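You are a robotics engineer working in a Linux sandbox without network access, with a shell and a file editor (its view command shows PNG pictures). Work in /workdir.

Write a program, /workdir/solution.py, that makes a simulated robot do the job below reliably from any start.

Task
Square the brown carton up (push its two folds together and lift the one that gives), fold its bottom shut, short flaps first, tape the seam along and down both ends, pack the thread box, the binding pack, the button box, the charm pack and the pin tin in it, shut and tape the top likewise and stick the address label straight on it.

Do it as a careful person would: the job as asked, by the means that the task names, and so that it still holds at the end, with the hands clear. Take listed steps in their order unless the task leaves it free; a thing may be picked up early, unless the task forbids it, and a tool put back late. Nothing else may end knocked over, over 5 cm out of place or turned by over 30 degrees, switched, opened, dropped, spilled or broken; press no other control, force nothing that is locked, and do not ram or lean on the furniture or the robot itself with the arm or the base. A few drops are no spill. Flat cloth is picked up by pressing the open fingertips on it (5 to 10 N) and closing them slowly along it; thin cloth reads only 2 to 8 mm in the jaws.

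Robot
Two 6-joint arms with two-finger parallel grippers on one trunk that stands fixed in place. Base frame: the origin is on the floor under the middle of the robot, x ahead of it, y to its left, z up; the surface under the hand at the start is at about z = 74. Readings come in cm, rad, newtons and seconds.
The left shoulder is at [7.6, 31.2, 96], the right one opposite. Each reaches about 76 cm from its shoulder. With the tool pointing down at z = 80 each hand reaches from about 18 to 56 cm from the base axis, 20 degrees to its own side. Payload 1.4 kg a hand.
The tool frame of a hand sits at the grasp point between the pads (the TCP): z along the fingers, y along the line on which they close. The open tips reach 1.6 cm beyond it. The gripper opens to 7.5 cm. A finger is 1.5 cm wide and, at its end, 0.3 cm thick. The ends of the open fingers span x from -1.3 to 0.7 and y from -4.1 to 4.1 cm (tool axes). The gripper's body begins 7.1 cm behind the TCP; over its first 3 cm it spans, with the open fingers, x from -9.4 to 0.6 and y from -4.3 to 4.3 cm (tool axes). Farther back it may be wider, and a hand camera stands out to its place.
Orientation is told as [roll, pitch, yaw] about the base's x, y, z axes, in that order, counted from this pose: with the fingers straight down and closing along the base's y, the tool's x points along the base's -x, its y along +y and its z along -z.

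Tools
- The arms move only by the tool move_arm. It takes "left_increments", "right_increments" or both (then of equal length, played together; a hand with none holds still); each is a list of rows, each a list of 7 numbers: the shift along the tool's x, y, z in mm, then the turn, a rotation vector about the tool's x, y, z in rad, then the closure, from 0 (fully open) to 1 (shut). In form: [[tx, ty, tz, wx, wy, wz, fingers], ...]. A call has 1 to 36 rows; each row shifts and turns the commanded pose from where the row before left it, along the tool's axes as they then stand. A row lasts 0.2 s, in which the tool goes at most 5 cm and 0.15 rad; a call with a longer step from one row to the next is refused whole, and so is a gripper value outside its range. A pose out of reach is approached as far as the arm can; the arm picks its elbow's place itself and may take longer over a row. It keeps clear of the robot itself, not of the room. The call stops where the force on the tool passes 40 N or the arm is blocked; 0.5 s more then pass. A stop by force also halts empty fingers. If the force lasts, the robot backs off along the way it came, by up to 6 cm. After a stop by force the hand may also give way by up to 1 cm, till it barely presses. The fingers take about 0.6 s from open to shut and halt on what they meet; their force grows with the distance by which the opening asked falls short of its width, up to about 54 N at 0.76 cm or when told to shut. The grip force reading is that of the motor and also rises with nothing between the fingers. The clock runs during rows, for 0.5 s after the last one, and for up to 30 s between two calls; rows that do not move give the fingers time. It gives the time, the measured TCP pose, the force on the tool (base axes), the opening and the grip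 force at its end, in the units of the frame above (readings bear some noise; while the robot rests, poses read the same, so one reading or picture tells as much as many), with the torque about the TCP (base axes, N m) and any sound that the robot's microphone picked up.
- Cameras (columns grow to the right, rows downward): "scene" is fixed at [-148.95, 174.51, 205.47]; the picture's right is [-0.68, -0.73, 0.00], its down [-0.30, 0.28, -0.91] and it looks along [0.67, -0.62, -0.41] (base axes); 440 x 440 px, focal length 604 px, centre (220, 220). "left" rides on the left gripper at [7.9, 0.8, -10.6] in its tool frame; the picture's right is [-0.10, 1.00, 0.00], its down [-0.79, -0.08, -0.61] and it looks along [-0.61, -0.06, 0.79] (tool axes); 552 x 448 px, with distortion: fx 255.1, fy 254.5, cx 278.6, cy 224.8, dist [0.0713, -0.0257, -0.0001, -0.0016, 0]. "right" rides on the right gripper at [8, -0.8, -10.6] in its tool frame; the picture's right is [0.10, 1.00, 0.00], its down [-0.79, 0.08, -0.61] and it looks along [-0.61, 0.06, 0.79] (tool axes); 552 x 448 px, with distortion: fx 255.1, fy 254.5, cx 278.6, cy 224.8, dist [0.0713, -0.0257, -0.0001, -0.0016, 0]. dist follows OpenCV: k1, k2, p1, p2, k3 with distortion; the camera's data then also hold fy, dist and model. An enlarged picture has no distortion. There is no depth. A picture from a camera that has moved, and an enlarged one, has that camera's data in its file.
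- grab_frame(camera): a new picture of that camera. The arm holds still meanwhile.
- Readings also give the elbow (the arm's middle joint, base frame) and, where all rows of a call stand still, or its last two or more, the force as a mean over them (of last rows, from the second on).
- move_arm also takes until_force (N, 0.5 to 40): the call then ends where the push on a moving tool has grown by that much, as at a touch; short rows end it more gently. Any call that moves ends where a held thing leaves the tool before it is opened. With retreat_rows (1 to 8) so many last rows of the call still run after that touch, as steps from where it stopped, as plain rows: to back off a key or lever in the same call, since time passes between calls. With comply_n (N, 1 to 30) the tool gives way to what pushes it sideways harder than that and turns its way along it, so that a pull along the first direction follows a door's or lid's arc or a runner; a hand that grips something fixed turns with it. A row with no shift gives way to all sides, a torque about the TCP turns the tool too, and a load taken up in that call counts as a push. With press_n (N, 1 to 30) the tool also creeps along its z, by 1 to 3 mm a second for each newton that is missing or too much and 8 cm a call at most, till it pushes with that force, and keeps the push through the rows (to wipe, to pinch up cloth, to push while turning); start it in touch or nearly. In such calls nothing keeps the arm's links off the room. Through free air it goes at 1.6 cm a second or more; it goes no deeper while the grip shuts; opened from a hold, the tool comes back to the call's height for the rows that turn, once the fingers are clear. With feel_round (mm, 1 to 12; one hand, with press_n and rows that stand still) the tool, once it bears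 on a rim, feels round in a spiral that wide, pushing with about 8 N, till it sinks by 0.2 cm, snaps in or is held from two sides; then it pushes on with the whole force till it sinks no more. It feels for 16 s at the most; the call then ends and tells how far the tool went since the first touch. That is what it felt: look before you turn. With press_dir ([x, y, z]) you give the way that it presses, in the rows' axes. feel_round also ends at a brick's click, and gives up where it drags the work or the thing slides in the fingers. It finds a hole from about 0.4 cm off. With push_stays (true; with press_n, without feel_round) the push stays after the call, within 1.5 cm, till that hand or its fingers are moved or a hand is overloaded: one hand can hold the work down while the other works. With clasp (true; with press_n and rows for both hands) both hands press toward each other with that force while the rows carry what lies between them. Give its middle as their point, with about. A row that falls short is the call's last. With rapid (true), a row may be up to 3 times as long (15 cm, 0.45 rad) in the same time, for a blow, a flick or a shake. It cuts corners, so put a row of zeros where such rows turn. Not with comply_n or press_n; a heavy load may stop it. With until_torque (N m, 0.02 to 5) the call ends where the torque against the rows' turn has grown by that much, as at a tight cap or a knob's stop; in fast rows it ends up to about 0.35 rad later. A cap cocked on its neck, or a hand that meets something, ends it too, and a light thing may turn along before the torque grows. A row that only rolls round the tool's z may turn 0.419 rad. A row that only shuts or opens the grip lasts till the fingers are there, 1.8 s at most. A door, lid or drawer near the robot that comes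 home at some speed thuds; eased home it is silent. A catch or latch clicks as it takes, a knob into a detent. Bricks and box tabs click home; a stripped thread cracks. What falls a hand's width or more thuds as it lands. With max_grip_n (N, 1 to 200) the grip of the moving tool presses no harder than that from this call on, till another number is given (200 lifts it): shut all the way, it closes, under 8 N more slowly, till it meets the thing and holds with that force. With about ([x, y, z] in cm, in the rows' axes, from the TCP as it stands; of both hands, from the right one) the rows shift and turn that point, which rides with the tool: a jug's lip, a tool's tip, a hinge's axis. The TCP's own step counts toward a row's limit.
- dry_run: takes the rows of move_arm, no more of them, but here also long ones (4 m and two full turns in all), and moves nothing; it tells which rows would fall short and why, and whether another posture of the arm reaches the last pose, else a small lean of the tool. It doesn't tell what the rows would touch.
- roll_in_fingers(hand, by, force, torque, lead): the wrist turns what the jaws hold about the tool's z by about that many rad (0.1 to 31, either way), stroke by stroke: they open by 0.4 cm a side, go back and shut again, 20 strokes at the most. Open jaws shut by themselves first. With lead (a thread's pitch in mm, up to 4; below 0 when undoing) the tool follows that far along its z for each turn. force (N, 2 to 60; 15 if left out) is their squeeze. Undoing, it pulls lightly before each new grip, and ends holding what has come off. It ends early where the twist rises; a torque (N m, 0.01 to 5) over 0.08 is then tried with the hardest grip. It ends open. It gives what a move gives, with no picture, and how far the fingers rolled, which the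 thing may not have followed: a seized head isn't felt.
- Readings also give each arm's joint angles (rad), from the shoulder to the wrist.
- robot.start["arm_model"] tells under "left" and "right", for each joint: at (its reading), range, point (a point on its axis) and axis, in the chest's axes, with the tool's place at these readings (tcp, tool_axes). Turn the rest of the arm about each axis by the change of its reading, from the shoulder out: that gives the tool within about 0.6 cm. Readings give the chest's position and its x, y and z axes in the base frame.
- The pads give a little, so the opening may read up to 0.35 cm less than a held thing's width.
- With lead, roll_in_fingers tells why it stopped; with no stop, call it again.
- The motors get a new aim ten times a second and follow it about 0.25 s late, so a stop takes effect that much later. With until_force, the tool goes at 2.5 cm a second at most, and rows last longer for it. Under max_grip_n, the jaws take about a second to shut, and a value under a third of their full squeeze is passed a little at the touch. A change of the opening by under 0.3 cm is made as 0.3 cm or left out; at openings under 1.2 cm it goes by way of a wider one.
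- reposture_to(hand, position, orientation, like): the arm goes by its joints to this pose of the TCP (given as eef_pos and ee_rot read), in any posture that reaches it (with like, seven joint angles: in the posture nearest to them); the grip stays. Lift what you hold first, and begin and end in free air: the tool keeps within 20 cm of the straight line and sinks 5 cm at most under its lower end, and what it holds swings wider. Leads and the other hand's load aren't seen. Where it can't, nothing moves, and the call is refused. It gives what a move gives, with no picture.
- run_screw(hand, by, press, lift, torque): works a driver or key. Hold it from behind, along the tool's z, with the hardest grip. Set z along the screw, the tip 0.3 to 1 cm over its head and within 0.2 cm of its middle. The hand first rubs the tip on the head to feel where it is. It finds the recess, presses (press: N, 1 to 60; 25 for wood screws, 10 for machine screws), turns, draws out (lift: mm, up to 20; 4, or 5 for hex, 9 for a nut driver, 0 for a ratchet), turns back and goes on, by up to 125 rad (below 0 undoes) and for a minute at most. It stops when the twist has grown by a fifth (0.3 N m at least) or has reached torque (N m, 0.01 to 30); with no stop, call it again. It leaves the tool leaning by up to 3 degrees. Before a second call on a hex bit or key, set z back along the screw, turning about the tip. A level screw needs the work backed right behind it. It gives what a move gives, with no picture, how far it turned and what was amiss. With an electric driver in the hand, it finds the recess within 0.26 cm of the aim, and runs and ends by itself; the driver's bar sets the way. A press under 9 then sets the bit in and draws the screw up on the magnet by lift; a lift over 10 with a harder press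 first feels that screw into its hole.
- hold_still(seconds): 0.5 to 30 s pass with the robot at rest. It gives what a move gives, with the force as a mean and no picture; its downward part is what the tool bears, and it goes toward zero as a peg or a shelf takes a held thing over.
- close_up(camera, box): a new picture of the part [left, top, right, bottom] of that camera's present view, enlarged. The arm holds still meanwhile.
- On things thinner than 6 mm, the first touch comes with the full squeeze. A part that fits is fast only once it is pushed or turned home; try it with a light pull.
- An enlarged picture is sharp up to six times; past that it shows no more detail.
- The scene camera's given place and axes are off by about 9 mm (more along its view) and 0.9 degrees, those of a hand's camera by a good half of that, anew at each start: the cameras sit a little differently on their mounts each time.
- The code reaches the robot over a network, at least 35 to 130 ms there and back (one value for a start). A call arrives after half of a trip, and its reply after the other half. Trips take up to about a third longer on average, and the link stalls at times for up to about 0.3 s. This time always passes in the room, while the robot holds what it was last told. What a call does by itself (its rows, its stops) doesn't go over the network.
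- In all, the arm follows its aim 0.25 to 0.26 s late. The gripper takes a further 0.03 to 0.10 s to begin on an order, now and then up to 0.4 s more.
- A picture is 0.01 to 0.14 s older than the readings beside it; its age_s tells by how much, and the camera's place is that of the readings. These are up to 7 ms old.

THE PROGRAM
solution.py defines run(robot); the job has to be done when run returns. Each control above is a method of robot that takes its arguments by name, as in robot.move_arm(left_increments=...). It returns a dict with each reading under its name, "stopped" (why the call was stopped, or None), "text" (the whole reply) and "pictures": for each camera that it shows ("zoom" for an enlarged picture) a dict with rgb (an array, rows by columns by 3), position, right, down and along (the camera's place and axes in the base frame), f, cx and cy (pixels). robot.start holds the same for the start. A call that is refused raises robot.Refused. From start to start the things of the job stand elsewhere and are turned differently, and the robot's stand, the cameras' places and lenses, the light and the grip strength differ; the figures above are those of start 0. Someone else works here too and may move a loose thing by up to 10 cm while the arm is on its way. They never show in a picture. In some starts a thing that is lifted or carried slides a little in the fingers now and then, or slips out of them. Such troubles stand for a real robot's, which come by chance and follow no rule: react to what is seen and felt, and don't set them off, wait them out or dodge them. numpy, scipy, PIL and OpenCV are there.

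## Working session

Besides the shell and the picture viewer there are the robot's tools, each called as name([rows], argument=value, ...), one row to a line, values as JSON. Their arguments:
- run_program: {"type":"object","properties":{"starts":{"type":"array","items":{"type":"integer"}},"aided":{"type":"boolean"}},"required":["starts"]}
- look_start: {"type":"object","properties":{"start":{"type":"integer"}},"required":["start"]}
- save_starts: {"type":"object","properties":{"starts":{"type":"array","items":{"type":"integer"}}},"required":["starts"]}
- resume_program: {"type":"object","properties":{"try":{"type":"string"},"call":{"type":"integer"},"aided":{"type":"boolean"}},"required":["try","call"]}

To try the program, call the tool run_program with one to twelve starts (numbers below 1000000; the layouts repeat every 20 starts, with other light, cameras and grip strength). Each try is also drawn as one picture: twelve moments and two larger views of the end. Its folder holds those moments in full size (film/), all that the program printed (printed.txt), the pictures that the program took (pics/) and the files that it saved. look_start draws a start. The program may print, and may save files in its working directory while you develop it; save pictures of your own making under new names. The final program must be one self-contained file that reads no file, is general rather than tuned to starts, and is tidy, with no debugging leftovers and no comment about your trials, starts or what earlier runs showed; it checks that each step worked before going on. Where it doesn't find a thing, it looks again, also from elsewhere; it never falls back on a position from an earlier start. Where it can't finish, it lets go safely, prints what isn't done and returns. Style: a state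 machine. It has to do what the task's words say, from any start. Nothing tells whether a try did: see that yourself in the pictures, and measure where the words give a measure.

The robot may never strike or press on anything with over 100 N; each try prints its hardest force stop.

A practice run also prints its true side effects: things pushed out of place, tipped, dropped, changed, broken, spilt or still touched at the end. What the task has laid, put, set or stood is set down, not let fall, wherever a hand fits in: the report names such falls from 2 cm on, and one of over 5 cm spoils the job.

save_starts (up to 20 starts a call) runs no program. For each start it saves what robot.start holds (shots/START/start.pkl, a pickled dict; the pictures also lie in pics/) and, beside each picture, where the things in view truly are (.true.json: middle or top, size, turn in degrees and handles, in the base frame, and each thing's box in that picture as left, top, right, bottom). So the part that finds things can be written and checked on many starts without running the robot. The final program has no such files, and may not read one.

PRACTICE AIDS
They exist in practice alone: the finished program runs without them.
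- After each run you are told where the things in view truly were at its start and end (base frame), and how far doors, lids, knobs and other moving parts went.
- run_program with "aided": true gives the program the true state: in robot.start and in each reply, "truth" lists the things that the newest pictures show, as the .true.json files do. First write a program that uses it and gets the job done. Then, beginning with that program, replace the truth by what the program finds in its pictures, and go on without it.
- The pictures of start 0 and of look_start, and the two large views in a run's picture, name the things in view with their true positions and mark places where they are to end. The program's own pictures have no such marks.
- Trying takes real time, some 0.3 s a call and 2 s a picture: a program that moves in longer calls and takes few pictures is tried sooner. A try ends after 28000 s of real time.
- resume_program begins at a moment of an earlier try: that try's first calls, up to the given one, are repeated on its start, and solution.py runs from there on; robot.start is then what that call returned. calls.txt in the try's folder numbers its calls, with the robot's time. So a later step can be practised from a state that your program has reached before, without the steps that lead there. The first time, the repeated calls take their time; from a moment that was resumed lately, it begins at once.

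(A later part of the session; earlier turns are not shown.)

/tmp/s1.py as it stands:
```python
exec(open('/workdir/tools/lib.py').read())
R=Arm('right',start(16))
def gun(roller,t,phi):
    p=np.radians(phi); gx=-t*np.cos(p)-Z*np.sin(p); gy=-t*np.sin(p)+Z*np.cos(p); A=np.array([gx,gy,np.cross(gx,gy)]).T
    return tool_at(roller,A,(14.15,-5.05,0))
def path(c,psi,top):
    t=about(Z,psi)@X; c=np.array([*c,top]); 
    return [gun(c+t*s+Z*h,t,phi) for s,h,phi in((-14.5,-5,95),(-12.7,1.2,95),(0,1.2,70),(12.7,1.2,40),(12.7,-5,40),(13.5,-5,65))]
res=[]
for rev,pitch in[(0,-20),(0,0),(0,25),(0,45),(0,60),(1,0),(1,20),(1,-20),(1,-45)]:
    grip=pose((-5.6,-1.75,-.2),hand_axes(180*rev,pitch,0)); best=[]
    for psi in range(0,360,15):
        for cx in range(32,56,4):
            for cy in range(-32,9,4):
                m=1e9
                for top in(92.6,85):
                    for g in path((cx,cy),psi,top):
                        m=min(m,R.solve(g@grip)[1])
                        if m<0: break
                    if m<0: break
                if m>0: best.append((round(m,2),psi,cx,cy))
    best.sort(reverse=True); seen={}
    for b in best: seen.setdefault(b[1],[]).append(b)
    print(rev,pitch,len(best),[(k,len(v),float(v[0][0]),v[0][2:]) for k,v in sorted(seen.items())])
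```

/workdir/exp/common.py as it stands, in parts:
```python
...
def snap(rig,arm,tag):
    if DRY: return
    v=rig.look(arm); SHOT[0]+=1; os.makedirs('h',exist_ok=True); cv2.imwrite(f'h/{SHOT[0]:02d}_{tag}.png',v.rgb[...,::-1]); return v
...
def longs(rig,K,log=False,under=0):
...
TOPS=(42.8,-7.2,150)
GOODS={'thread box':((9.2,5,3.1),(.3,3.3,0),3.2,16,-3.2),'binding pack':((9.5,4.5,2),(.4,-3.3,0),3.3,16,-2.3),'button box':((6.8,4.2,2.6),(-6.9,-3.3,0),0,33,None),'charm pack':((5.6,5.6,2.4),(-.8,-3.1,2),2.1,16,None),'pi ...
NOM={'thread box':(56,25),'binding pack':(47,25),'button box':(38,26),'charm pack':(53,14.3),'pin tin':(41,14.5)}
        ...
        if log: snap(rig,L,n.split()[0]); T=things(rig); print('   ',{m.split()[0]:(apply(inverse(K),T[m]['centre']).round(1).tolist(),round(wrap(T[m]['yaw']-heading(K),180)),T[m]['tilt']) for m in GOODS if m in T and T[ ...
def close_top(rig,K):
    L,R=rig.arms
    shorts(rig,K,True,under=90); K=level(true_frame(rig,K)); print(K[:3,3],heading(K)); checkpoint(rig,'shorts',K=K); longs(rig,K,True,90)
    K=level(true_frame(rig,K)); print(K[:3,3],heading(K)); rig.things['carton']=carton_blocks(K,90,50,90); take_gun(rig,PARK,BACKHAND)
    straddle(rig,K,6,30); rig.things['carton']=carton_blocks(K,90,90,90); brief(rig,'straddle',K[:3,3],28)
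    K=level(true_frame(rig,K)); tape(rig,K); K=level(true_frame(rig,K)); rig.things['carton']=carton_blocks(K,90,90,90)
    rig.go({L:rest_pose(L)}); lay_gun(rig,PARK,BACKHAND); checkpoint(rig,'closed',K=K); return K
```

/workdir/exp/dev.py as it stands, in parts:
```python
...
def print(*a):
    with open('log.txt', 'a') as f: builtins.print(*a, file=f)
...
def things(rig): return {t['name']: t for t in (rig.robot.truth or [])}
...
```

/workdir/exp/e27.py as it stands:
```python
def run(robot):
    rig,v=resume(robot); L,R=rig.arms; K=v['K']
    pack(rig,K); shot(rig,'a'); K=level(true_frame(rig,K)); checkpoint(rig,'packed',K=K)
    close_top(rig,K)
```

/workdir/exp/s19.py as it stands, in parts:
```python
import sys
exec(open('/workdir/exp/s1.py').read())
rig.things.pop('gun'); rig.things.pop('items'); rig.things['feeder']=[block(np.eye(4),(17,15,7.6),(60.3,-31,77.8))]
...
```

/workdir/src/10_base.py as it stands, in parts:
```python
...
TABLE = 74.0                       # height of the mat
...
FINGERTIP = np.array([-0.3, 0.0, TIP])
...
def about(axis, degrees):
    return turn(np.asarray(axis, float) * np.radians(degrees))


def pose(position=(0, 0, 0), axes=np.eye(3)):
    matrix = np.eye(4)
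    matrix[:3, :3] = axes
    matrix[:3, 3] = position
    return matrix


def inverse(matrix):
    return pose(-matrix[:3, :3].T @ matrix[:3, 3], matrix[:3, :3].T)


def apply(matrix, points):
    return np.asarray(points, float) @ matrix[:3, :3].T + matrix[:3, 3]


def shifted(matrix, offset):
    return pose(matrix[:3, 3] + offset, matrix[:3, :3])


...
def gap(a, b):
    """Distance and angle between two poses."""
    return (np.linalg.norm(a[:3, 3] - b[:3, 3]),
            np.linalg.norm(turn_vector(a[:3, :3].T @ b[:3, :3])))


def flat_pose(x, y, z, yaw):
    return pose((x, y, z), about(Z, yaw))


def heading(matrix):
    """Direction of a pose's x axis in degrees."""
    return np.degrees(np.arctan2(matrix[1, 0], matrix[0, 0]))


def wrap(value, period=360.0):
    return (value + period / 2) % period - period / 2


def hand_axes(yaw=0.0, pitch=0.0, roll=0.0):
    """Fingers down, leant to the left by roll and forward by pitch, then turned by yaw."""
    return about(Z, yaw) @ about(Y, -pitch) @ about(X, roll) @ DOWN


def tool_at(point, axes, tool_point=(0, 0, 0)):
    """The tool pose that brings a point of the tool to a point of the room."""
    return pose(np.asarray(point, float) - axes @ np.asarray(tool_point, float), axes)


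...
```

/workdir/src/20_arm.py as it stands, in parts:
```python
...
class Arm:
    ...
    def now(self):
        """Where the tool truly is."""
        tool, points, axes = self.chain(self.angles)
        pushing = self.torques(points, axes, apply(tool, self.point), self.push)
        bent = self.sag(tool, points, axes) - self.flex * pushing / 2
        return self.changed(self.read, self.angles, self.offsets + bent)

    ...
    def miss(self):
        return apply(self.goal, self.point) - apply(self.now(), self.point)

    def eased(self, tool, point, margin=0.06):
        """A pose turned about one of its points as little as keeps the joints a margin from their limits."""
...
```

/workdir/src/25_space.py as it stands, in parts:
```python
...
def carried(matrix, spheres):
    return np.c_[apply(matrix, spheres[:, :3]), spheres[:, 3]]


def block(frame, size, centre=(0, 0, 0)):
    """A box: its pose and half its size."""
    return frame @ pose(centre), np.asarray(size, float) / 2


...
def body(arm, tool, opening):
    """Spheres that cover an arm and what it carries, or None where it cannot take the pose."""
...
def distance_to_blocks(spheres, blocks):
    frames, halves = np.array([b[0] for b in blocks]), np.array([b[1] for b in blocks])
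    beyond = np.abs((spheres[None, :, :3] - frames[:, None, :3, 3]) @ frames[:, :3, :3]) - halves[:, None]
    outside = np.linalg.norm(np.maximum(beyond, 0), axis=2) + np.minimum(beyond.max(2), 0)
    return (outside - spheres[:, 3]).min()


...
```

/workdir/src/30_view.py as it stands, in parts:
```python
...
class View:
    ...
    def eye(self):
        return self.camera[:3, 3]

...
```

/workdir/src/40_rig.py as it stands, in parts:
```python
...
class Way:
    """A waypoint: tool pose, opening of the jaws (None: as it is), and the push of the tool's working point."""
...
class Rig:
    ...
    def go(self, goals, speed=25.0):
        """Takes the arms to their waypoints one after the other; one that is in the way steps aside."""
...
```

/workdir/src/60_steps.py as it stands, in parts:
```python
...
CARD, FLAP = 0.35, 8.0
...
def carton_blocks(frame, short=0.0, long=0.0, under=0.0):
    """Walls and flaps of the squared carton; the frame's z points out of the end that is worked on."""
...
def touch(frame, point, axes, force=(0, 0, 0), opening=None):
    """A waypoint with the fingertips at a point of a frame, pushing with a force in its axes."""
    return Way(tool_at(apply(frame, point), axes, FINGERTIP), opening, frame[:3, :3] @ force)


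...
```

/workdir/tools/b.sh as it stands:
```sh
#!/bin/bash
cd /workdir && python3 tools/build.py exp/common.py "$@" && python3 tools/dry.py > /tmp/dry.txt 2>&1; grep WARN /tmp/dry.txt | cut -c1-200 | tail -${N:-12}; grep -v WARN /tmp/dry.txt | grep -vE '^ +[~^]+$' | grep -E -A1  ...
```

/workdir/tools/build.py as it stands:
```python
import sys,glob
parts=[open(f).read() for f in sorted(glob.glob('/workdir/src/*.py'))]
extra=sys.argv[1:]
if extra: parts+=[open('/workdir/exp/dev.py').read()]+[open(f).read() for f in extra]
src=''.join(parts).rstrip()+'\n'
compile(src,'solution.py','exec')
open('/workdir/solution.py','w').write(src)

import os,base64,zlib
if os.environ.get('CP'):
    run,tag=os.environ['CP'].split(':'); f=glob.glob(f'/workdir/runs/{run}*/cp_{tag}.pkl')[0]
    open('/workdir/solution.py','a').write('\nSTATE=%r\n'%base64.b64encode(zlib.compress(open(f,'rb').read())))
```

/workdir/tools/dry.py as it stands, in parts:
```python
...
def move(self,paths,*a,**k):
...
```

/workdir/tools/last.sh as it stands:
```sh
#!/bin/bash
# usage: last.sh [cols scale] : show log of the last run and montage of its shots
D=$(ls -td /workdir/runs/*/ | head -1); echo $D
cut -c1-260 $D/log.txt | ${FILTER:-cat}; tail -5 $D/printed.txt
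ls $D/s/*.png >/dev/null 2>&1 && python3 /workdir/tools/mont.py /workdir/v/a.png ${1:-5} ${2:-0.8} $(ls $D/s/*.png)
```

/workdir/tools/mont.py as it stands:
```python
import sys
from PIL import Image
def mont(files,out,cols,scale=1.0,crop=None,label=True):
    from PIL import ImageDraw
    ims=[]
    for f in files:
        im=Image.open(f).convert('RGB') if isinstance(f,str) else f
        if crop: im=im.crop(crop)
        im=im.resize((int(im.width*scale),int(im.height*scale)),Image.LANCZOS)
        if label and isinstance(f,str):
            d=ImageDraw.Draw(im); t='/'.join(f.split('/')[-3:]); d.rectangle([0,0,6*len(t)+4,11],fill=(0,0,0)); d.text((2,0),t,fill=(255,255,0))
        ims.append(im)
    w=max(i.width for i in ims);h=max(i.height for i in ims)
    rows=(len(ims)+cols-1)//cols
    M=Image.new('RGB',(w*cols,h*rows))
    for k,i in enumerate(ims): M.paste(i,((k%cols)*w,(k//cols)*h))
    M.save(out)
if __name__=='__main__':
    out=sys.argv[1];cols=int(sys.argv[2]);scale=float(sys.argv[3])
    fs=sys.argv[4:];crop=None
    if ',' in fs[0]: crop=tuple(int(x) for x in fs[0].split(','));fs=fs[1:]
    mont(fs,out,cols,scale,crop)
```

```bash
cd /workdir; cat > exp/s24.py <<'E'
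import sys
exec(open('/workdir/exp/s1.py').read())
K=flat_pose(*eval(sys.argv[1])[:2],79.2,eval(sys.argv[1])[2]); B=carton_blocks(K,0,0,90); floor=TABLE+2*CARD-K[2,3]
names='farW rightLW farF rightLF . . nearW leftLW nearF leftLF . .'.split()
def rep(tag,T,o):
    E=L.eased(T,FINGERTIP); S=body(L,E,o); out=[]
    for i,b in enumerate(B):
        if names[i]=='.': continue
        D=[distance_to_blocks(s[None],[b]) for s in S]; k=int(np.argmin(D))
        if D[k]<1.3 and names[i][-1]=='F': out.append((names[i],round(float(D[k]),1),'cam' if S[k,3]>2 else 'item' if S[k,3]==1 else 'wedge'))
    print(tag,'eased %.1f'%np.degrees(gap(E,T)[1]),out)
G={'thread box':((9.2,5,3.1),(1.1,3.3,0),2.6,3),'binding pack':((9.5,4.5,2),(2,-3.3,0),3.5,3),'button box':((6.8,4.2,2.6),(-7.7,-3.3,0),-1.1,34),'charm pack':((5.6,5.6,2.4),(-8.1,3.1,0),-1.4,34),'pin tin':((5.4,5.4,2.3),(-1,-2.9,2),.5,3)}
NEAR=((18.5,24,-4,0),(11,11,-2,0),(8.5,8,-2,.15),(6.5,6,-2.5,.5)); FAR=((18.5,30,-5.3,0),(12.5,28,-6.1,0),(10,28,-6.1,0),(7.5,30,-5.3,.3),(6,32,-5.8,.6))
for n,(size,slot,ahead,pitch) in G.items():
    half=np.array(size)/2
    grip=tool_at((ahead,0,.45-size[2]/2+.45*np.sin(np.radians(pitch))),hand_axes(0,pitch,0),FINGERTIP); roll=14*np.sign(slot[1])
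    L.cargo=carried(inverse(grip),np.array([(a*(half[0]-1),b*(half[1]-1),1-half[2],1) for a in(-1,0,1) for b in(-1,1)]))
    end=K@pose((slot[0],slot[1],floor+slot[2]+half[2]+half[1]*np.sin(np.radians(14))),about(X,roll)@about(Z,180))@grip
    print(n,apply(inverse(K),apply(end,FINGERTIP)))
    for h,p,s,sh in NEAR if pitch<20 else FAR:
        rep('  %g'%h,touch(K,(s,sh*slot[1],floor+h),K[:3,:3]@about(X,roll*sh)@hand_axes(180,p,0)).tool,size[1])
    rep('  up',shifted(end,(3.4-slot[2])*Z),size[1]+.9);rep('  end',end,size[1]+.9); 
E
python3 exp/s24.py "39,-5.8,150"
```

```text
thread box [-1.5  3.6 -3.4]
  18.5 eased 0.0 []
  11 eased 0.0 []
  8.5 eased 0.0 []
  6.5 eased 0.4 [('farF', 0.7, 'wedge')]
  up eased 0.0 [('farF', 1.3, 'wedge'), ('nearF', 1.0, 'cam'), ('leftLF', 0.8, 'wedge')]
  end eased 0.0 [('farF', -0.6, 'cam'), ('nearF', 1.0, 'cam'), ('leftLF', 0.9, 'wedge')]
binding pack [-1.5 -3.4 -3.5]
  18.5 eased 0.0 []
  11 eased 0.0 []
  8.5 eased 0.0 []
  6.5 eased 2.3 [('farF', 1.0, 'wedge'), ('nearF', 1.1, 'cam')]
  up eased 2.9 [('rightLF', 1.1, 'wedge'), ('nearF', 0.4, 'cam')]
  end eased 1.8 [('farF', -0.9, 'cam'), ('rightLF', 1.2, 'wedge'), ('nearF', 0.6, 'cam')]
button box [-6.6 -3.4 -3.3]
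  18.5 eased 0.0 []
  12.5 eased 0.0 [('farF', 0.9, 'item')]
  10 eased 0.0 [('farF', 0.9, 'item'), ('nearF', 1.2, 'cam')]
  7.5 eased 0.0 [('nearF', 0.1, 'cam')]
  6 eased 0.0 [('nearF', 0.4, 'cam')]
  up eased 0.0 [('farF', 1.2, 'wedge'), ('rightLF', 1.0, 'wedge'), ('nearF', 1.0, 'cam')]
  end eased 0.0 [('farF', 1.2, 'wedge')]
charm pack [-6.7  3.2 -3.1]
  18.5 eased 0.0 []
  12.5 eased 0.0 [('farF', 1.2, 'item')]
  10 eased 0.0 [('farF', 1.2, 'item'), ('nearF', 1.2, 'cam')]
  7.5 eased 0.0 [('nearF', 0.1, 'cam')]
  6 eased 0.0 [('nearF', 0.4, 'cam')]
  up eased 0.0 [('farF', 1.1, 'wedge'), ('nearF', 1.1, 'cam'), ('leftLF', 0.5, 'wedge')]
  end eased 0.0 [('farF', 1.1, 'wedge'), ('leftLF', 0.9, 'wedge')]
pin tin [-1.5 -3.1 -1.4]
  18.5 eased 0.0 []
  11 eased 0.0 []
  8.5 eased 0.0 []
  6.5 eased 2.4 [('farF', 1.0, 'wedge'), ('nearF', 1.1, 'cam')]
  up eased 3.2 [('rightLF', 1.0, 'wedge'), ('nearF', 0.4, 'cam')]
  end eased 2.7 [('farF', 1.2, 'cam'), ('rightLF', 1.0, 'wedge'), ('nearF', 0.5, 'cam')]
```

```bash
cd /workdir; python3 - <<'E'
s=open('exp/common.py').read()
a=s.index('GOODS='); b=s.index('def close_top')
s=s[:a]+'''GOODS={'thread box':((9.2,5,3.1),(-.2,3.3,0),3.6,16,-3.2),'binding pack':((9.5,4.5,2),(0,-3.3,0),3.8,16,-2.4),'button box':((6.8,4.2,2.6),(-7.4,-3.3,0),-.9,34,None),'charm pack':((5.6,5.6,2.4),(-1.6,-3,2),2.2,16,None),'pin tin':((5.4,5.4,2.3),(-7,3.1,0),0,35,None)}
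NOM={'thread box':(56,25),'binding pack':(47,25),'button box':(38,26),'charm pack':(53,14.3),'pin tin':(41,14.5)}
ENTRY=((18.5,34,-5.3,0),(12.5,28,-6,0),(10,27,-5.9,0),(7.5,27,-5.5,.3))
def fits(s): return np.interp(s,(-7.2,-6.45,-5.2,-3.75),(38,33,25,16))
def pack(rig,K,log=True):
    L=rig.left; rig.things['items']=[block(np.eye(4),(26,20,.6),(47,20.5,74.3))]
    I={n:flat_pose(*NOM[n],74.6+GOODS[n][0][2]/2,-90) for n in GOODS}
    for n in GOODS: rig.things[n]=[block(I[n],GOODS[n][0])]
    floor=TABLE+2*CARD-K[2,3]
    for n,(size,slot,ahead,pitch,shove) in GOODS.items():
        rig.go({L:Way(pose((I[n][0,3]-5,I[n][1,3]+4,88),hand_axes(-50,15,0)),7.5)})
        if not DRY:
            snap(rig,L,'find'); t=things(rig)[n]; I[n]=flat_pose(*t['centre'],t['yaw'] if n!='pin tin' else -90); print(n,t['centre'],t['yaw']); rig.things[n]=[block(I[n],size)]
        grip=tool_at((ahead,0,.45-size[2]/2+.45*np.sin(np.radians(pitch))),hand_axes(0,pitch,0),FINGERTIP); F=I[n]
        lean=0 if F[0,3]<50 else 8
        g=F@pose(axes=about(X,lean))@grip; g=shifted(g,Z*3.9*np.sin(np.radians(lean))*.6)
        rig.go({L:Way(shifted(g,7*Z),7.5)}); rig.things.pop(n); rig.move({L:g},speed=7); rig.grip({L:0},max_grip_n=30); print(n,'opening',L.opening,rig.robot.last.get('left_grasp_force'))
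        half=np.array(size)/2; L.cargo=carried(inverse(grip),np.array([(a*(half[0]-1),b*(half[1]-1),1-half[2],1) for a in(-1,0,1) for b in(-1,1)]))
        rig.move({L:shifted(g,6*Z)},speed=8); roll=14*np.sign(slot[1])
        def inside(h,p,s,sh,o=None): return touch(K,(s,sh*slot[1],floor+h),K[:3,:3]@about(X,roll*sh)@hand_axes(180,p,0),opening=o)
        rig.go({L:inside(22,40,-5,0)})
        end=K@pose((slot[0],slot[1],floor+slot[2]+half[2]+half[1]*np.sin(np.radians(14))),about(X,roll)@about(Z,180))@grip
        up=shifted(end,(3.6-slot[2])*Z)
        rig.move({L:[inside(*e) for e in ENTRY]+[up,end]},speed=8,spin=25,rest=1)
        if log: print('   end miss',L.miss(),L.force)
        w=size[1]+.9; rig.grip({L:w}); L.cargo=np.zeros((0,4))
        if shove:
            h=size[2]-.9; rig.move({L:inside(h,fits(-7),-7,1)},speed=5); rig.grip({L:2},max_grip_n=4); print('   regrip',L.opening)
            rig.move({L:[inside(h,fits(s),s,1) for s in(-6,shove-1.4)]},speed=4,rest=1); rig.grip({L:w}); up=shifted(L.goal,2.5*Z)
        rig.move({L:[up]+[inside(*e,3.5) for e in ENTRY[::-1]]+[inside(22,40,-5,0)]},speed=10,spin=25)
        if log: snap(rig,L,n.split()[0]); T=things(rig); print('   ',{m.split()[0]:(apply(inverse(K),T[m]['centre']).round(1).tolist(),round(wrap(T[m]['yaw']-heading(K),180)),T[m]['tilt']) for m in GOODS if m in T and T[m]['centre'][1]<6}, T.get('brown carton',{}).get('centre'))
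    rig.move({L:Way(L.goal,0)},max_grip_n=200)
'''+s[b:]
open('exp/common.py','w').write(s)
E
CP=044:open N=30 tools/b.sh exp/e27.py | grep -v items;  grep 'no way' /tmp/dry/log.txt
```

```text
WARN [('run', 1109), ('pack', 1091)] {'left carton': 0.5}
WARN [('pack', 1093), ('grip', 706)] {'left carton': 0.5}
WARN [('take_gun', 977), ('grip', 706)] {'right gun': -1.2}
dry ok, t=331
```

resume_program(try="044_start16", call=190, aided=true)

```text
start 16: the program crashed; ended at 410 s after 12 calls; force stops 0; side effects: none; picture: runs/048_start16/film.png
truly, at the start (base frame, cm): brown carton middle [39.5, -8.5, 74.2], turned -90.0 degrees; thread box middle [56.0, 25.0, 76.1], turned -90.0 degrees; brown carton inside top [35.0, -8.5, 82.3], turned -90.0 degrees; binding pack middle [47.0, 25.0, 75.6], turned -90.0 degrees; button box middle [38.0, 26.0, 75.9], turned -90.0 degrees; charm pack middle [53.0, 14.3, 75.8], turned -90.0 degrees; pin tin middle [41.0, 14.5, 75.7], turned -90.0 degrees; address label middle [59.9, -31.0, 81.5], turned -90.0 degrees; brown carton front bottom flap middle [30.4, -8.5, 74.2], turned to 0.0 degrees (shut 90.0, open 0.0); brown carton left bottom flap middle [30.8, -5.0, 74.8], turned to 0.0 degrees (shut 90.0, open 0.0); brown carton left wall middle [39.5, -5.0, 74.8], turned to 2.0 degrees (shut 90.0, open 0.0); brown carton back bottom flap middle [30.4, -24.5, 75.1], turned to 0.0 degrees (shut 90.0, open 0.0); order board middle [47.0, 20.5, 74.3], turned -90.0 degrees; brown carton back wall middle [39.5, -24.5, 75.1], turned to 178.0 degrees (shut 90.0, open 0.0); brown carton right bottom flap middle [30.8, -28.0, 74.5], turned to -0.0 degrees (shut 90.0, open 0.0); brown carton right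 wall middle [39.5, -28.0, 74.5], turned to 2.0 degrees (shut 90.0, open 0.0)
truly, at the end (base frame, cm): brown carton middle [47.1, -0.2, 79.2], turned -30.0 degrees; thread box middle [39.2, -9.3, 76.2], turned -10.0 degrees; binding pack middle [47.0, 25.0, 75.6], turned -90.0 degrees; button box middle [38.0, 26.0, 75.9], turned -90.0 degrees; charm pack middle [53.0, 14.3, 75.8], turned -90.0 degrees; pin tin middle [41.0, 14.5, 75.7], turned -90.0 degrees; address label middle [59.9, -31.0, 81.5], turned -90.0 degrees; brown carton back bottom flap middle [41.3, -11.0, 74.2], turned to 90.0 degrees (shut 90.0, open 0.0); brown carton back wall middle [39.3, -14.6, 79.2], turned to 91.4 degrees (shut 90.0, open 0.0); brown carton front bottom flap middle [45.1, -3.7, 74.2], turned to 90.1 degrees (shut 90.0, open 0.0); brown carton right wall middle [53.3, -13.2, 79.2], turned to 88.6 degrees (shut 90.0, open 0.0); brown carton back top flap middle [39.3, -14.5, 88.4], turned to 1.1 degrees (shut 90.0, open 0.0); brown carton right top flap middle [53.3, -13.2, 88.0], turned to -0.0 degrees (shut 90.0, open 0.0); brown carton left wall middle [33.0, -1.6, 79.2], turned to 88.6 degrees (shut 90.0, open 0.0); brown carton front top flap middle [47.1, -0.1, 88.4], turned to -0.6 degrees (shut 90.0, open 0.0); brown carton left top flap middle [33.0, -1.6, 88.0], turned to 0.0 degrees (shut 90.0, open 0.0)
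truly, parts that move: brown carton front bottom flap turns from 90 (shut) to 0 (open) degrees: 0 at the start, 0 to 90.2 on the way, 90.1 at the end; brown carton left bottom flap turns from 90 (shut) to 0 (open) degrees: 0 at the start, 0 to 0 on the way, 0 at the end; brown carton left wall turns from 90 (shut) to 0 (open) degrees: 2 at the start, 2 to 88.6 on the way, 88.6 at the end; brown carton back bottom flap turns from 90 (shut) to 0 (open) degrees: 0 at the start, 0 to 90.3 on the way, 90 at the end; brown carton back wall turns from 90 (shut) to 0 (open) degrees: 178 at the start, 91.4 to 178 on the way, 91.4 at the end; brown carton right bottom flap turns from 90 (shut) to 0 (open) degrees: -0 at the start, -0 to -0 on the way, -0 at the end; brown carton right wall turns from 90 (shut) to 0 (open) degrees: 2 at the start, 2 to 88.6 on the way, 88.6 at the end; brown carton front top flap turns from 90 (shut) to 0 (open) degrees: 0.5 at the start, -2.6 to 0.5 on the way, -0.6 at the end
Traceback (most recent call last):
  File "solution.py", line 1109, in run
    pack(rig,K); shot(rig,'a'); K=level(true_frame(rig,K)); checkpoint(rig,'packed',K=K)
    ~~~~^^^^^^^
  File "solution.py", line 1096, in pack
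    rig.move({L:[inside(h,fits(s),s,1) for s in(-6,shove-1.4)]},speed=4,rest=1); rig.grip({L:w}); up=shifted(L.goal,2.5*Z)
    ~~~~~~~~^^^^^^^^^^^^^^^^^^^^^^^^^^^^^^^^^^^^^^^^^^^^^^^^^^^^^^^^^^^^^^^^^^^
  File "solution.py", line 608, in move
    raise Trouble("an arm was stopped: " + (reply["stopped"] or "out of reach"))
<run_path>.Trouble: an arm was stopped: stopped in row 5 (left hand): the held thing left the tool; the commanded pose is now the measured one
```

```bash
cd /workdir; FILTER="sed -e s/gun.*tilt.0;// -e /roll/d" tools/last.sh 6 0.55
```

```text
/workdir/runs/048_start16/
thread box [56.0, 25.0, 76.1] -90.0
thread box opening 5.13 27.8
   end miss [-0.04 -0.1  -0.78] [ 0.6 -0.9  3.7]
   regrip 5.13
   ! 202 stopped in row 5 (left hand): the held thing left the tool; the commanded pose is now the measured one
    rig.move({L:[inside(h,fits(s),s,1) for s in(-6,shove-1.4)]},speed=4,rest=1); rig.grip({L:w}); up=shifted(L.goal,2.5*Z)
    ~~~~~~~~^^^^^^^^^^^^^^^^^^^^^^^^^^^^^^^^^^^^^^^^^^^^^^^^^^^^^^^^^^^^^^^^^^^
  File "solution.py", line 608, in move
    raise Trouble("an arm was stopped: " + (reply["stopped"] or "out of reach"))
<run_path>.Trouble: an arm was stopped: stopped in row 5 (left hand): the held thing left the tool; the commanded pose is now the measured one
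```

```bash
cd /workdir; python3 - <<'E'
s=open('exp/common.py').read()
s=s.replace("def fits(s): return np.interp(s,(-7.2,-6.45,-5.2,-3.75),(38,33,25,16))","""def fits(s): return np.interp(s,(-8.2,-7.2,-6.45,-5.2,-3.75),(42,38,33,25,16))
def where(rig,K,tag):
    if DRY: return
    L=rig.left; snap(rig,L,tag); T=things(rig); print('   ',tag,'tip',apply(inverse(K)@L.now(),FINGERTIP).round(1),L.force,{m.split()[0]:(apply(inverse(K),T[m]['centre']).round(1).tolist(),round(wrap(T[m]['yaw']-heading(K),180)),T[m]['tilt']) for m in GOODS if m in T and T[m]['centre'][1]<6}, T.get('brown carton',{}).get('centre'))""")
a=s.index("        rig.go({L:inside(22,40,-5,0)})"); b=s.index("    rig.move({L:Way(L.goal,0)},max_grip_n=200)")
s=s[:a]+'''        rig.go({L:inside(22,40,-5,0)})
        end=K@pose((slot[0],slot[1],floor+slot[2]+half[2]+half[1]*np.sin(np.radians(14))),about(X,roll)@about(Z,180))@grip
        up=shifted(end,(3.6-slot[2])*Z)
        rig.move({L:[inside(*e) for e in ENTRY]+[up]},speed=8,spin=25,rest=1)
        if log>1: where(rig,K,'up'); print('      planned',apply(inverse(K)@L.now()@inverse(grip),(0,0,0)))
        rig.move({L:end},speed=5,rest=1)
        if log>1: where(rig,K,'end')
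        w=size[1]+.9; rig.grip({L:w}); L.cargo=np.zeros((0,4))
        if log>1: where(rig,K,'open')
        if shove:
            h=size[2]-1; rig.move({L:[inside(h,fits(s),s,1) for s in(-6,-8.2)]},speed=5); rig.grip({L:2.5},max_grip_n=4)
            if log>1: where(rig,K,'back')
            rig.move({L:[inside(h,fits(s),s,1) for s in(-6,shove-1.4)]},speed=4,rest=1); up=shifted(L.goal,2.5*Z)
        rig.move({L:[up]+[inside(*e,3.5) for e in ENTRY[::-1]]+[inside(22,40,-5,0)]},speed=10,spin=25)
        if log: where(rig,K,n.split()[0])
'''+s[b:]
open('exp/common.py','w').write(s)
E
sed -i 's/pack(rig,K);/pack(rig,K,2);/' exp/e27.py
CP=044:open N=30 tools/b.sh exp/e27.py | grep -v items;  grep 'no way' /tmp/dry/log.txt
```

```text
WARN [('run', 1116), ('pack', 1096)] {'left carton': 0.5}
WARN [('pack', 1098), ('grip', 706)] {'left carton': 0.5}
WARN [('take_gun', 977), ('grip', 706)] {'right gun': -1.2}
dry ok, t=334
```

resume_program(try="044_start16", call=190, aided=true)

```text
start 16: the program crashed; ended at 412 s after 17 calls; force stops 0; side effects: none; picture: runs/049_start16/film.png
truly, at the start (base frame, cm): brown carton middle [39.5, -8.5, 74.2], turned -90.0 degrees; thread box middle [56.0, 25.0, 76.1], turned -90.0 degrees; brown carton inside top [35.0, -8.5, 82.3], turned -90.0 degrees; binding pack middle [47.0, 25.0, 75.6], turned -90.0 degrees; button box middle [38.0, 26.0, 75.9], turned -90.0 degrees; charm pack middle [53.0, 14.3, 75.8], turned -90.0 degrees; pin tin middle [41.0, 14.5, 75.7], turned -90.0 degrees; address label middle [59.9, -31.0, 81.5], turned -90.0 degrees; brown carton front bottom flap middle [30.4, -8.5, 74.2], turned to 0.0 degrees (shut 90.0, open 0.0); brown carton left bottom flap middle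 [30.8, -5.0, 74.8], turned to 0.0 degrees (shut 90.0, open 0.0); brown carton left wall middle [39.5, -5.0, 74.8], turned to 2.0 degrees (shut 90.0, open 0.0); brown carton back bottom flap middle [30.4, -24.5, 75.1], turned to 0.0 degrees (shut 90.0, open 0.0); order board middle [47.0, 20.5, 74.3], turned -90.0 degrees; brown carton back wall middle [39.5, -24.5, 75.1], turned to 178.0 degrees (shut 90.0, open 0.0); brown carton right bottom flap middle [30.8, -28.0, 74.5], turned to -0.0 degrees (shut 90.0, open 0.0); brown carton right wall middle [39.5, -28.0, 74.5], turned to 2.0 degrees (shut 90.0, open 0.0)
truly, at the end (base frame, cm): brown carton middle [47.4, -0.3, 79.2], turned -31.0 degrees; thread box middle [39.3, -9.4, 76.2], turned -14.0 degrees; brown carton inside top [43.2, -7.3, 74.8], turned -31.0 degrees; button box middle [38.0, 26.0, 75.9], turned -90.0 degrees; address label middle [59.9, -31.0, 81.5], turned -90.0 degrees; brown carton back bottom flap middle [41.5, -11.1, 74.2], turned to 90.0 degrees (shut 90.0, open 0.0); brown carton back wall middle [39.4, -14.6, 79.2], turned to 91.4 degrees (shut 90.0, open 0.0); brown carton right bottom flap middle [49.9, -11.4, 74.6], turned to 89.8 degrees (shut 90.0, open 0.0); brown carton front bottom flap middle [45.3, -3.8, 74.2], turned to 90.1 degrees (shut 90.0, open 0.0); brown carton right wall middle [53.4, -13.4, 79.2], turned to 88.6 degrees (shut 90.0, open 0.0); brown carton left bottom flap middle [36.9, -3.5, 74.6], turned to 89.8 degrees (shut 90.0, open 0.0); brown carton back top flap middle [39.4, -14.5, 88.4], turned to 1.1 degrees (shut 90.0, open 0.0); brown carton right top flap middle [53.5, -13.4, 88.0], turned to -0.0 degrees (shut 90.0, open 0.0); brown carton left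 wall middle [33.3, -1.5, 79.2], turned to 88.6 degrees (shut 90.0, open 0.0); brown carton front top flap middle [47.4, -0.3, 88.4], turned to -0.6 degrees (shut 90.0, open 0.0); brown carton left top flap middle [33.3, -1.5, 88.0], turned to 0.0 degrees (shut 90.0, open 0.0)
truly, parts that move: brown carton front bottom flap turns from 90 (shut) to 0 (open) degrees: 0 at the start, 0 to 90.2 on the way, 90.1 at the end; brown carton left bottom flap turns from 90 (shut) to 0 (open) degrees: 0 at the start, 0 to 89.9 on the way, 89.8 at the end; brown carton left wall turns from 90 (shut) to 0 (open) degrees: 2 at the start, 2 to 88.6 on the way, 88.6 at the end; brown carton back bottom flap turns from 90 (shut) to 0 (open) degrees: 0 at the start, 0 to 90.1 on the way, 90 at the end; brown carton back wall turns from 90 (shut) to 0 (open) degrees: 178 at the start, 91.4 to 178 on the way, 91.4 at the end; brown carton right bottom flap turns from 90 (shut) to 0 (open) degrees: -0 at the start, -0 to 89.9 on the way, 89.8 at the end; brown carton right wall turns from 90 (shut) to 0 (open) degrees: 2 at the start, 2 to 88.6 on the way, 88.6 at the end; brown carton front top flap turns from 90 (shut) to 0 (open) degrees: -0.6 at the start, -0.6 to -0.6 on the way, -0.6 at the end
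Traceback (most recent call last):
  File "solution.py", line 1116, in run
    pack(rig,K,2); shot(rig,'a'); K=level(true_frame(rig,K)); checkpoint(rig,'packed',K=K)
    ~~~~^^^^^^^^^
  File "solution.py", line 1103, in pack
    rig.move({L:[inside(h,fits(s),s,1) for s in(-6,shove-1.4)]},speed=4,rest=1); up=shifted(L.goal,2.5*Z)
    ~~~~~~~~^^^^^^^^^^^^^^^^^^^^^^^^^^^^^^^^^^^^^^^^^^^^^^^^^^^^^^^^^^^^^^^^^^^
  File "solution.py", line 608, in move
    raise Trouble("an arm was stopped: " + (reply["stopped"] or "out of reach"))
<run_path>.Trouble: an arm was stopped: stopped in row 6 (left hand): the held thing left the tool; the commanded pose is now the measured one
```

```bash
cd /workdir; sed -i 's/cut -c1-260/cut -c1-${W:-260}/' tools/last.sh; W=330 FILTER="sed -e s/gun.*tilt.0;// -e /roll/d" tools/last.sh 6 0.55
```

```text
/workdir/runs/049_start16/
thread box [56.0, 25.0, 76.1] -90.0
thread box opening 5.13 27.8
    up tip [-3.8  3.3  0. ] [-2.8  2.3  0.1] {'thread': ([0.1, 3.4, 0.3], -2, 21)} [46.7, -0.1, 79.2]
      planned [-0.24  3.1   0.99]
    end tip [-3.9  3.4 -2.5] [ 0.9 -0.8  2.2] {'thread': ([0.0, 3.4, -2.2], -2, 21)} [46.7, -0.1, 79.2]
    open tip [-3.9  3.5 -2.8] [-1.5   1.19  1.05] {'thread': ([0.1, 3.9, -2.9], 2, 0)} [46.7, -0.1, 79.2]
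    back tip [-8.2  3.2 -2.7] [-0.08  0.38  0.07] {'thread': ([-0.9, 3.4, -2.9], 5, 0)} [47.7, -0.5, 79.2]
   ! 207 stopped in row 6 (left hand): the held thing left the tool; the commanded pose is now the measured one
    rig.move({L:[inside(h,fits(s),s,1) for s in(-6,shove-1.4)]},speed=4,rest=1); up=shifted(L.goal,2.5*Z)
    ~~~~~~~~^^^^^^^^^^^^^^^^^^^^^^^^^^^^^^^^^^^^^^^^^^^^^^^^^^^^^^^^^^^^^^^^^^^
  File "solution.py", line 608, in move
    raise Trouble("an arm was stopped: " + (reply["stopped"] or "out of reach"))
<run_path>.Trouble: an arm was stopped: stopped in row 6 (left hand): the held thing left the tool; the commanded pose is now the measured one
```

```bash
cd /workdir; python3 - <<'E'
s=open('exp/common.py').read()
a=s.index("            h=size[2]-1; rig.move"); b=s.index("        rig.move({L:[up]+[inside(*e,3.5)")
s=s[:a]+'''            h=size[2]-1.2; rig.move({L:[up,inside(h+2.4,fits(-6),-6,.9,3.5),inside(h+2.4,fits(-8),-8,.9,2)]},speed=7)
            rig.move({L:inside(h,fits(-8),-8,1)},speed=5)
            if log>1: where(rig,K,'back')
            rig.move({L:[inside(h,fits(s),s,1) for s in(-6,shove-1.4)]},speed=4,rest=1); up=shifted(L.goal,2.5*Z)
'''+s[b:]
open('exp/common.py','w').write(s)
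E
CP=044:open N=30 tools/b.sh exp/e27.py | grep -v items;  grep 'no way' /tmp/dry/log.txt
```

```text
WARN [('run', 1117), ('pack', 1096)] {'left carton': 0.5}
WARN [('pack', 1098), ('grip', 706)] {'left carton': 0.5}
WARN [('take_gun', 977), ('grip', 706)] {'right gun': -1.2}
dry ok, t=334
```

resume_program(try="044_start16", call=190, aided=true)

```text
start 16: the program crashed; ended at 677 s after 162 calls; force stops 0; side effects: kit gun is still touched; kit carton front top is still touched; picture: runs/050_start16/film.png
truly, at the start (base frame, cm): brown carton middle [39.5, -8.5, 74.2], turned -90.0 degrees; thread box middle [56.0, 25.0, 76.1], turned -90.0 degrees; brown carton inside top [35.0, -8.5, 82.3], turned -90.0 degrees; binding pack middle [47.0, 25.0, 75.6], turned -90.0 degrees; button box middle [38.0, 26.0, 75.9], turned -90.0 degrees; charm pack middle [53.0, 14.3, 75.8], turned -90.0 degrees; pin tin middle [41.0, 14.5, 75.7], turned -90.0 degrees; address label middle [59.9, -31.0, 81.5], turned -90.0 degrees; brown carton front bottom flap middle [30.4, -8.5, 74.2], turned to 0.0 degrees (shut 90.0, open 0.0); brown carton left bottom flap middle [30.8, -5.0, 74.8], turned to 0.0 degrees (shut 90.0, open 0.0); brown carton left wall middle [39.5, -5.0, 74.8], turned to 2.0 degrees (shut 90.0, open 0.0); brown carton back bottom flap middle [30.4, -24.5, 75.1], turned to 0.0 degrees (shut 90.0, open 0.0); order board middle [47.0, 20.5, 74.3], turned -90.0 degrees; brown carton back wall middle [39.5, -24.5, 75.1], turned to 178.0 degrees (shut 90.0, open 0.0); brown carton right bottom flap middle [30.8, -28.0, 74.5], turned to -0.0 degrees (shut 90.0, open 0.0); brown carton right wall middle [39.5, -28.0, 74.5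], turned to 2.0 degrees (shut 90.0, open 0.0)
truly, at the end (base frame, cm): brown carton middle [39.2, -4.2, 79.3], turned -17.0 degrees; button box middle [44.4, -10.2, 76.0], turned -16.0 degrees; pin tin middle [42.2, -16.8, 75.9], turned -19.0 degrees; address label middle [59.9, -31.0, 81.5], turned -90.0 degrees; brown carton left top flap middle [29.6, -9.9, 84.1], turned to 87.2 degrees (shut 90.0, open 0.0); brown carton front top flap middle [38.6, -6.1, 87.9], turned to 28.6 degrees (shut 90.0, open 0.0); red tape gun middle [49.8, -15.8, 97.7], turned 168.0 degrees; brown carton left wall middle [25.7, -8.7, 79.3], turned to 89.9 degrees (shut 90.0, open 0.0); brown carton back top flap middle [35.4, -16.9, 86.8], turned to 51.9 degrees (shut 90.0, open 0.0); brown carton front bottom flap middle [38.0, -8.1, 74.2], turned to 89.9 degrees (shut 90.0, open 0.0); brown carton right top flap middle [44.3, -14.3, 82.9], turned to 105.3 degrees (shut 90.0, open 0.0); brown carton back bottom flap middle [35.7, -16.0, 74.2], turned to 89.8 degrees (shut 90.0, open 0.0); brown carton back wall middle [34.5, -19.9, 79.2], turned to 90.1 degrees (shut 90.0, open 0.0); brown carton right bottom flap middle [44.2, -14.2, 74.6], turned to 89.7 degrees (shut 90.0, open 0.0); brown carton right wall middle [48.1, -15.4, 79.3], turned to 89.9 degrees (shut 90.0, open 0.0); order board middle [47.2, 20.5, 74.3], turned -90.0 degrees
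truly, parts that move: brown carton front bottom flap turns from 90 (shut) to 0 (open) degrees: 0 at the start, 0 to 90.2 on the way, 89.9 at the end; brown carton left bottom flap turns from 90 (shut) to 0 (open) degrees: 0 at the start, 0 to 89.9 on the way, 89.8 at the end; brown carton left wall turns from 90 (shut) to 0 (open) degrees: 2 at the start, 2 to 89.9 on the way, 89.9 at the end; brown carton back bottom flap turns from 90 (shut) to 0 (open) degrees: 0 at the start, 0 to 90.1 on the way, 89.8 at the end; brown carton back wall turns from 90 (shut) to 0 (open) degrees: 178 at the start, 90.1 to 178 on the way, 90.1 at the end; brown carton right bottom flap turns from 90 (shut) to 0 (open) degrees: -0 at the start, -0 to 89.9 on the way, 89.7 at the end; brown carton right wall turns from 90 (shut) to 0 (open) degrees: 2 at the start, 2 to 89.9 on the way, 89.9 at the end; brown carton front top flap turns from 90 (shut) to 0 (open) degrees: -0.6 at the start, -0.6 to 30.4 on the way, 28.6 at the end
Traceback (most recent call last):
  File "solution.py", line 1118, in run
    close_top(rig,K)
    ~~~~~~~~~^^^^^^^
  File "solution.py", line 1113, in close_top
    K=level(true_frame(rig,K)); tape(rig,K); K=level(true_frame(rig,K)); rig.things['carton']=carton_blocks(K,90,90,90)
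                                ~~~~^^^^^^^
  File "solution.py", line 1027, in tape
    x=run_roller(rig,K,[(-9,T,90),(-7,T,88),(-4.5,T,84)],-Z,11,x*(1,1,0)); b('top'); checkpoint(rig,'top',K=K)
  File "solution.py", line 1014, in run_roller
    r=rig.move({R:Way(w.tool,None,n*force+extra,w.point)},speed=4,spin=20); miss=R.miss(); miss-=n*(n@miss); behind=miss@way
  File "solution.py", line 608, in move
    raise Trouble("an arm was stopped: " + (reply["stopped"] or "out of reach"))
<run_path>.Trouble: an arm was stopped: stopped in row 5 (left hand): the held thing left the tool; the commanded pose is now the measured one
```

```bash
cd /workdir; W=330 FILTER="sed -e s/gun.*tilt.0;// -e /roll/d" tools/last.sh 6 0.55
```

```text
/workdir/runs/050_start16/
thread box [56.0, 25.0, 76.1] -90.0
thread box opening 5.17 28.2
    up tip [-3.8  3.4  0.1] [-2.4  1.9 -0.2] {'thread': ([0.2, 3.4, 0.4], -3, 20)} [46.7, -0.1, 79.2]
      planned [-0.19  3.13  1.04]
    end tip [-4.   3.5 -2.6] [ 0.7 -1.5  3.3] {'thread': ([0.1, 3.5, -2.2], -2, 19)} [46.7, -0.1, 79.2]
    open tip [-3.9  3.5 -3.1] [-0.66  0.71  0.96] {'thread': ([0.1, 3.9, -2.9], 1, 0)} [46.7, -0.1, 79.2]
    back tip [-8.   3.1 -2.5] [ 0.6 -0.2  1.2] {'thread': ([0.0, 4.0, -2.9], 0, 0)} [46.7, -0.1, 79.2]
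    thread tip [-5.  -0.  17.2] [ 3.4 -4.6  0.4] {} [46.7, -0.1, 79.2]
binding pack [47.0, 25.0, 75.6] -90.0
binding pack opening 4.39 28.5
    up tip [-3.7 -3.5 -0.1] [ 1.  -0.7 -0.7] {'thread': ([1.7, 4.2, -3.0], 6, 3), 'binding': ([0.7, -3.4, 0.0], -3, 14)} [46.7, -0.1, 79.2]
      planned [ 0.13 -3.44  0.14]
    end tip [-3.7 -3.5 -3.3] [-0.4  1.4  1.7] {'thread': ([1.7, 4.2, -3.0], 6, 3), 'binding': ([0.7, -3.4, -3.0], -3, 14)} [46.7, -0.1, 79.2]
    open tip [-3.7 -3.6 -3.5] [-0.11  0.41 -0.01] {'thread': ([1.7, 4.2, -3.0], 6, 3), 'binding': ([0.7, -3.6, -3.5], -3, 0)} [46.7, -0.1, 79.2]
    back tip [-8.  -3.3 -3.3] [0.1 0.  0.6] {'thread': ([1.7, 4.2, -3.0], 6, 3), 'binding': ([0.5, -3.6, -3.5], -2, 0)} [46.7, -0.1, 79.2]
    binding tip [-4.7 -0.2 17.2] [ 4.6 -5.5  1.2] {} [46.6, 0.0, 79.2]
button box [38.0, 26.0, 75.9] -90.0
button box opening 4.11 25.6
    up tip [-6.  -3.6 -0.5] [ 1.7 -0.8 -0.6] {'thread': ([1.9, 4.2, -3.0], 6, 3), 'binding': ([2.7, -3.7, -3.5], -7, 3), 'button': ([-6.3, -3.3, -0.1], 2, 14)} [46.6, 0.0, 79.2]
      planned [-6.89 -3.48  0.11]
    end tip [-6.4 -3.6 -3.1] [-1.4  1.2 -0.3] {'thread': ([1.9, 4.2, -3.0], 6, 3), 'binding': ([2.7, -3.7, -3.5], -7, 3), 'button': ([-6.7, -3.2, -2.6], 2, 14)} [46.6, 0.0, 79.2]
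    open tip [-6.6 -3.6 -2.9] [-1.6   1.4   0.72] {'thread': ([1.7, 4.5, -3.0], 5, 3), 'binding': ([2.6, -3.5, -3.5], -8, 3), 'button': ([-6.8, -3.3, -3.2], 1, 0)} [46.6, -0.3, 79.2]
    button tip [-4.7  0.1 16.8] [ 0.5 -0.1  0.5] {'button': ([-6.8, -3.6, -3.2], -2, 0)} [46.6, -0.3, 79.2]
charm pack [53.0, 14.3, 75.8] -90.0
charm pack opening 0.0 23.7
    up tip [-3.9 -3.2  0.5] [-1.1  1.4  0.3] {'thread': ([1.7, 4.5, -3.0], 5, 3), 'binding': ([2.6, -3.5, -3.5], -8, 3), 'button': ([-6.8, -3.6, -3.2], -2, 0)} [46.6, -0.3, 79.2]
      planned [-1.62 -3.11  1.02]
    end tip [-3.8 -3.3 -1.2] [-1.5  0.8 -0.4] {'thread': ([1.7, 4.5, -3.0], 5, 3), 'binding': ([2.6, -3.5, -3.5], -8, 3), 'button': ([-6.8, -3.6, -3.2], -2, 0)} [46.6, -0.3, 79.2]
    open tip [-3.8 -3.4 -1. ] [ 0.44 -0.09  0.25] {'thread': ([1.7, 4.5, -3.0], 5, 3), 'binding': ([2.6, -3.5, -3.5], -8, 3), 'button': ([-6.7, -3.5, -3.2], 1, 0)} [46.6, -0.3, 79.2]
    charm tip [-5.  -0.1 17. ] [ 3.  -3.7  0.2] {'button': ([-6.7, -3.5, -3.2], 1, 0)} [46.6, -0.3, 79.2]
pin tin [41.0, 14.5, 75.7] -90.0
pin tin opening 5.27 28.2
    up tip [-6.5  3.  -0.3] [ 3.5 -3.6 -0.8] {'thread': ([1.7, 4.5, -3.0], 5, 3), 'binding': ([2.6, -3.5, -3.5], -8, 3), 'button': ([-6.7, -3.5, -3.2], 1, 0), 'pin': ([-6.0, 3.2, -0.2], -1, 13)} [46.6, -0.3, 79.2]
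      planned [-6.47  2.93  0.1 ]
    end tip [-6.9  3.1 -2.9] [-0.1  2.1  1.1] {'thread': ([1.7, 4.5, -3.0], 5, 3), 'binding': ([2.6, -3.5, -3.5], -8, 3), 'button': ([-6.7, -3.5, -3.2], 1, 0), 'pin': ([-6.4, 3.4, -2.7], -1, 13)} [46.6, -0.3, 79.2]
    open tip [-7.   3.4 -2.8] [-0.61  0.14  0.59] {'thread': ([1.7, 4.5, -3.0], 5, 3), 'binding': ([2.6, -3.5, -3.5], -8, 3), 'button': ([-6.7, -3.5, -3.2], 1, 0), 'pin': ([-6.5, 3.4, -3.3], -2, 0)} [46.6, -0.3, 79.2]
    pin tip [-4.8  0.1 16.9] [ 2.6 -3.2  1.3] {'button': ([-6.7, -3.5, -3.2], 1, 0), 'pin': ([-6.5, 3.4, -3.3], -2, 0)} [46.6, -0.3, 79.2]
checkpoint packed call 276
[282 t=557.1] sh22: carton [46.2, 0.1, 79.2] yaw -30.0 tilt 90; bbf=90 btf=1 bw=91 fbf=90 ftf=0 ltf=21 lw=88 rbf=89 rtf=17 rw=88 |l e[ 0.1  0.1 -0.1] F[-6.  4.  4.] o0.0 |r e[-0.1 -0.3 -0.1] F[ 1. -5.  2.] o0.0
[285 t=559.8] sh68: carton [46.2, 0.1, 79.2] yaw -30.0 tilt 90; bbf=90 btf=1 bw=91 fbf=90 ftf=0 ltf=70 lw=88 rbf=89 rtf=67 rw=88 |l e[ 0.2  0.1 -0.1] F[-2.  3.  3.] o0.0 |r e[-0.2  0.  -0.1] F[4. 0. 4.] o0.0
[288 t=562.3] sh105: carton [46.2, 0.1, 79.2] yaw -30.0 tilt 90; bbf=90 btf=1 bw=91 fbf=90 ftf=0 ltf=111 lw=88 rbf=89 rtf=104 rw=88 |l e[ 0.3  0.4 -0.5] F[ 2. -0.  2.] o0.0 |r e[-0.3  0.4 -0.3] F[-2.  2.  2.] o0.0
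[292 t=565.7] sh144: carton [45.2, -0.1, 79.2] yaw -29.0 tilt 90; bbf=90 btf=1 bw=91 fbf=90 ftf=0 ltf=138 lw=88 rbf=89 rtf=143 rw=88 |l e[ 0.3 -0.  -0. ] F[6. 1. 2.] o0.0 |r e[ 0.1 -0.   0.2] F[-4.  4.  2.] o0.0
[294 t=568.9] shorts: carton [45.2, -0.1, 79.2] yaw -29.0 tilt 90; bbf=90 btf=1 bw=91 fbf=90 ftf=0 ltf=78 lw=88 rbf=89 rtf=79 rw=88 |l e[-0.3 -0.1 -0.6] F[ 3. -3. -0.] o0.0 |r e[-0.1 -0.1 -0.4] F[ 0.  1. -0.] o0.0
[41.24 -7.25 79.2 ] 151.0
checkpoint shorts call 294
[316 t=606.4] longs: carton [45.0, -2.9, 79.2] yaw -33.0 tilt 90; bbf=90 btf=1 bw=90 fbf=90 ftf=30 ltf=85 lw=89 rbf=89 rtf=84 rw=89 |l e[-0.1  0.1 -0.5] F[ 0.  0. -1.] o0.0 |r e[-0.  -0.1 -0.1] F[ 1. -0. -0.] o0.0
[334 t=629.5] longs: carton [45.5, -1.4, 79.2] yaw -33.0 tilt 90; bbf=90 btf=50 bw=90 fbf=90 ftf=29 ltf=87 lw=89 rbf=89 rtf=87 rw=89 |l e[-0.2  0.1 -0. ] F[-1.  1. -0.] o0.0 |r e[ 0.  -0.1 -0.2] F[ 1.  2. -1.] o0.0
[41.05 -8.26 79.2 ] 147.00000000000003
[341 t=650.1] straddle: carton [39.2, -3.8, 79.2] yaw -15.0 tilt 90;  bbf=89 btf=50 bw=90 fbf=90 ftf=29 ltf=87 lw=89 rbf=89 rtf=87 rw=89 |l e[-2.5  0.8 -0.4] F[-2. -2. 26.] o5.13 |r e[-0.   0.  -0.1] F[ 1. -1. -6.] o2.18
checkpoint before call 343
   ! 344 heard: rip
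wall [-12.78   0.01  -0.98]
   ! 345 heard: rip
[351 t=675.1] corner: carton [39.2, -4.0, 79.2] yaw -16.0 tilt 90; gun [51.9, -16.1, 99.5] yaw 104.0 tilt 91; bbf=89 btf=50 bw=90 fbf=89 ftf=30 ltf=87 lw=89 rbf=89 rtf=87 rw=89 |l e[-2.5  0.7 -0.5] F[-3. -1. 26.] o5.1 |r e[ 0.1 -0.1  0.1] F[ 3. -0. -3.] o2.18
   ! 352 stopped in row 5 (left hand): the held thing left the tool; the commanded pose is now the measured one
  File "solution.py", line 1014, in run_roller
    r=rig.move({R:Way(w.tool,None,n*force+extra,w.point)},speed=4,spin=20); miss=R.miss(); miss-=n*(n@miss); behind=miss@way
  File "solution.py", line 608, in move
    raise Trouble("an arm was stopped: " + (reply["stopped"] or "out of reach"))
<run_path>.Trouble: an arm was stopped: stopped in row 5 (left hand): the held thing left the tool; the commanded pose is now the measured one
```

```bash
cd /workdir
ls runs/050*/h; python3 tools/mont.py v/a.png 3 0.8 $(ls runs/050*/h/*find*.png)
```

```text
01_find.png
02_up.png
03_end.png
04_open.png
05_back.png
06_thread.png
07_find.png
08_up.png
09_end.png
10_open.png
11_back.png
12_binding.png
13_find.png
14_up.png
15_end.png
16_open.png
17_button.png
18_find.png
19_up.png
20_end.png
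21_open.png
22_charm.png
23_find.png
24_up.png
25_end.png
26_open.png
27_pin.png
```

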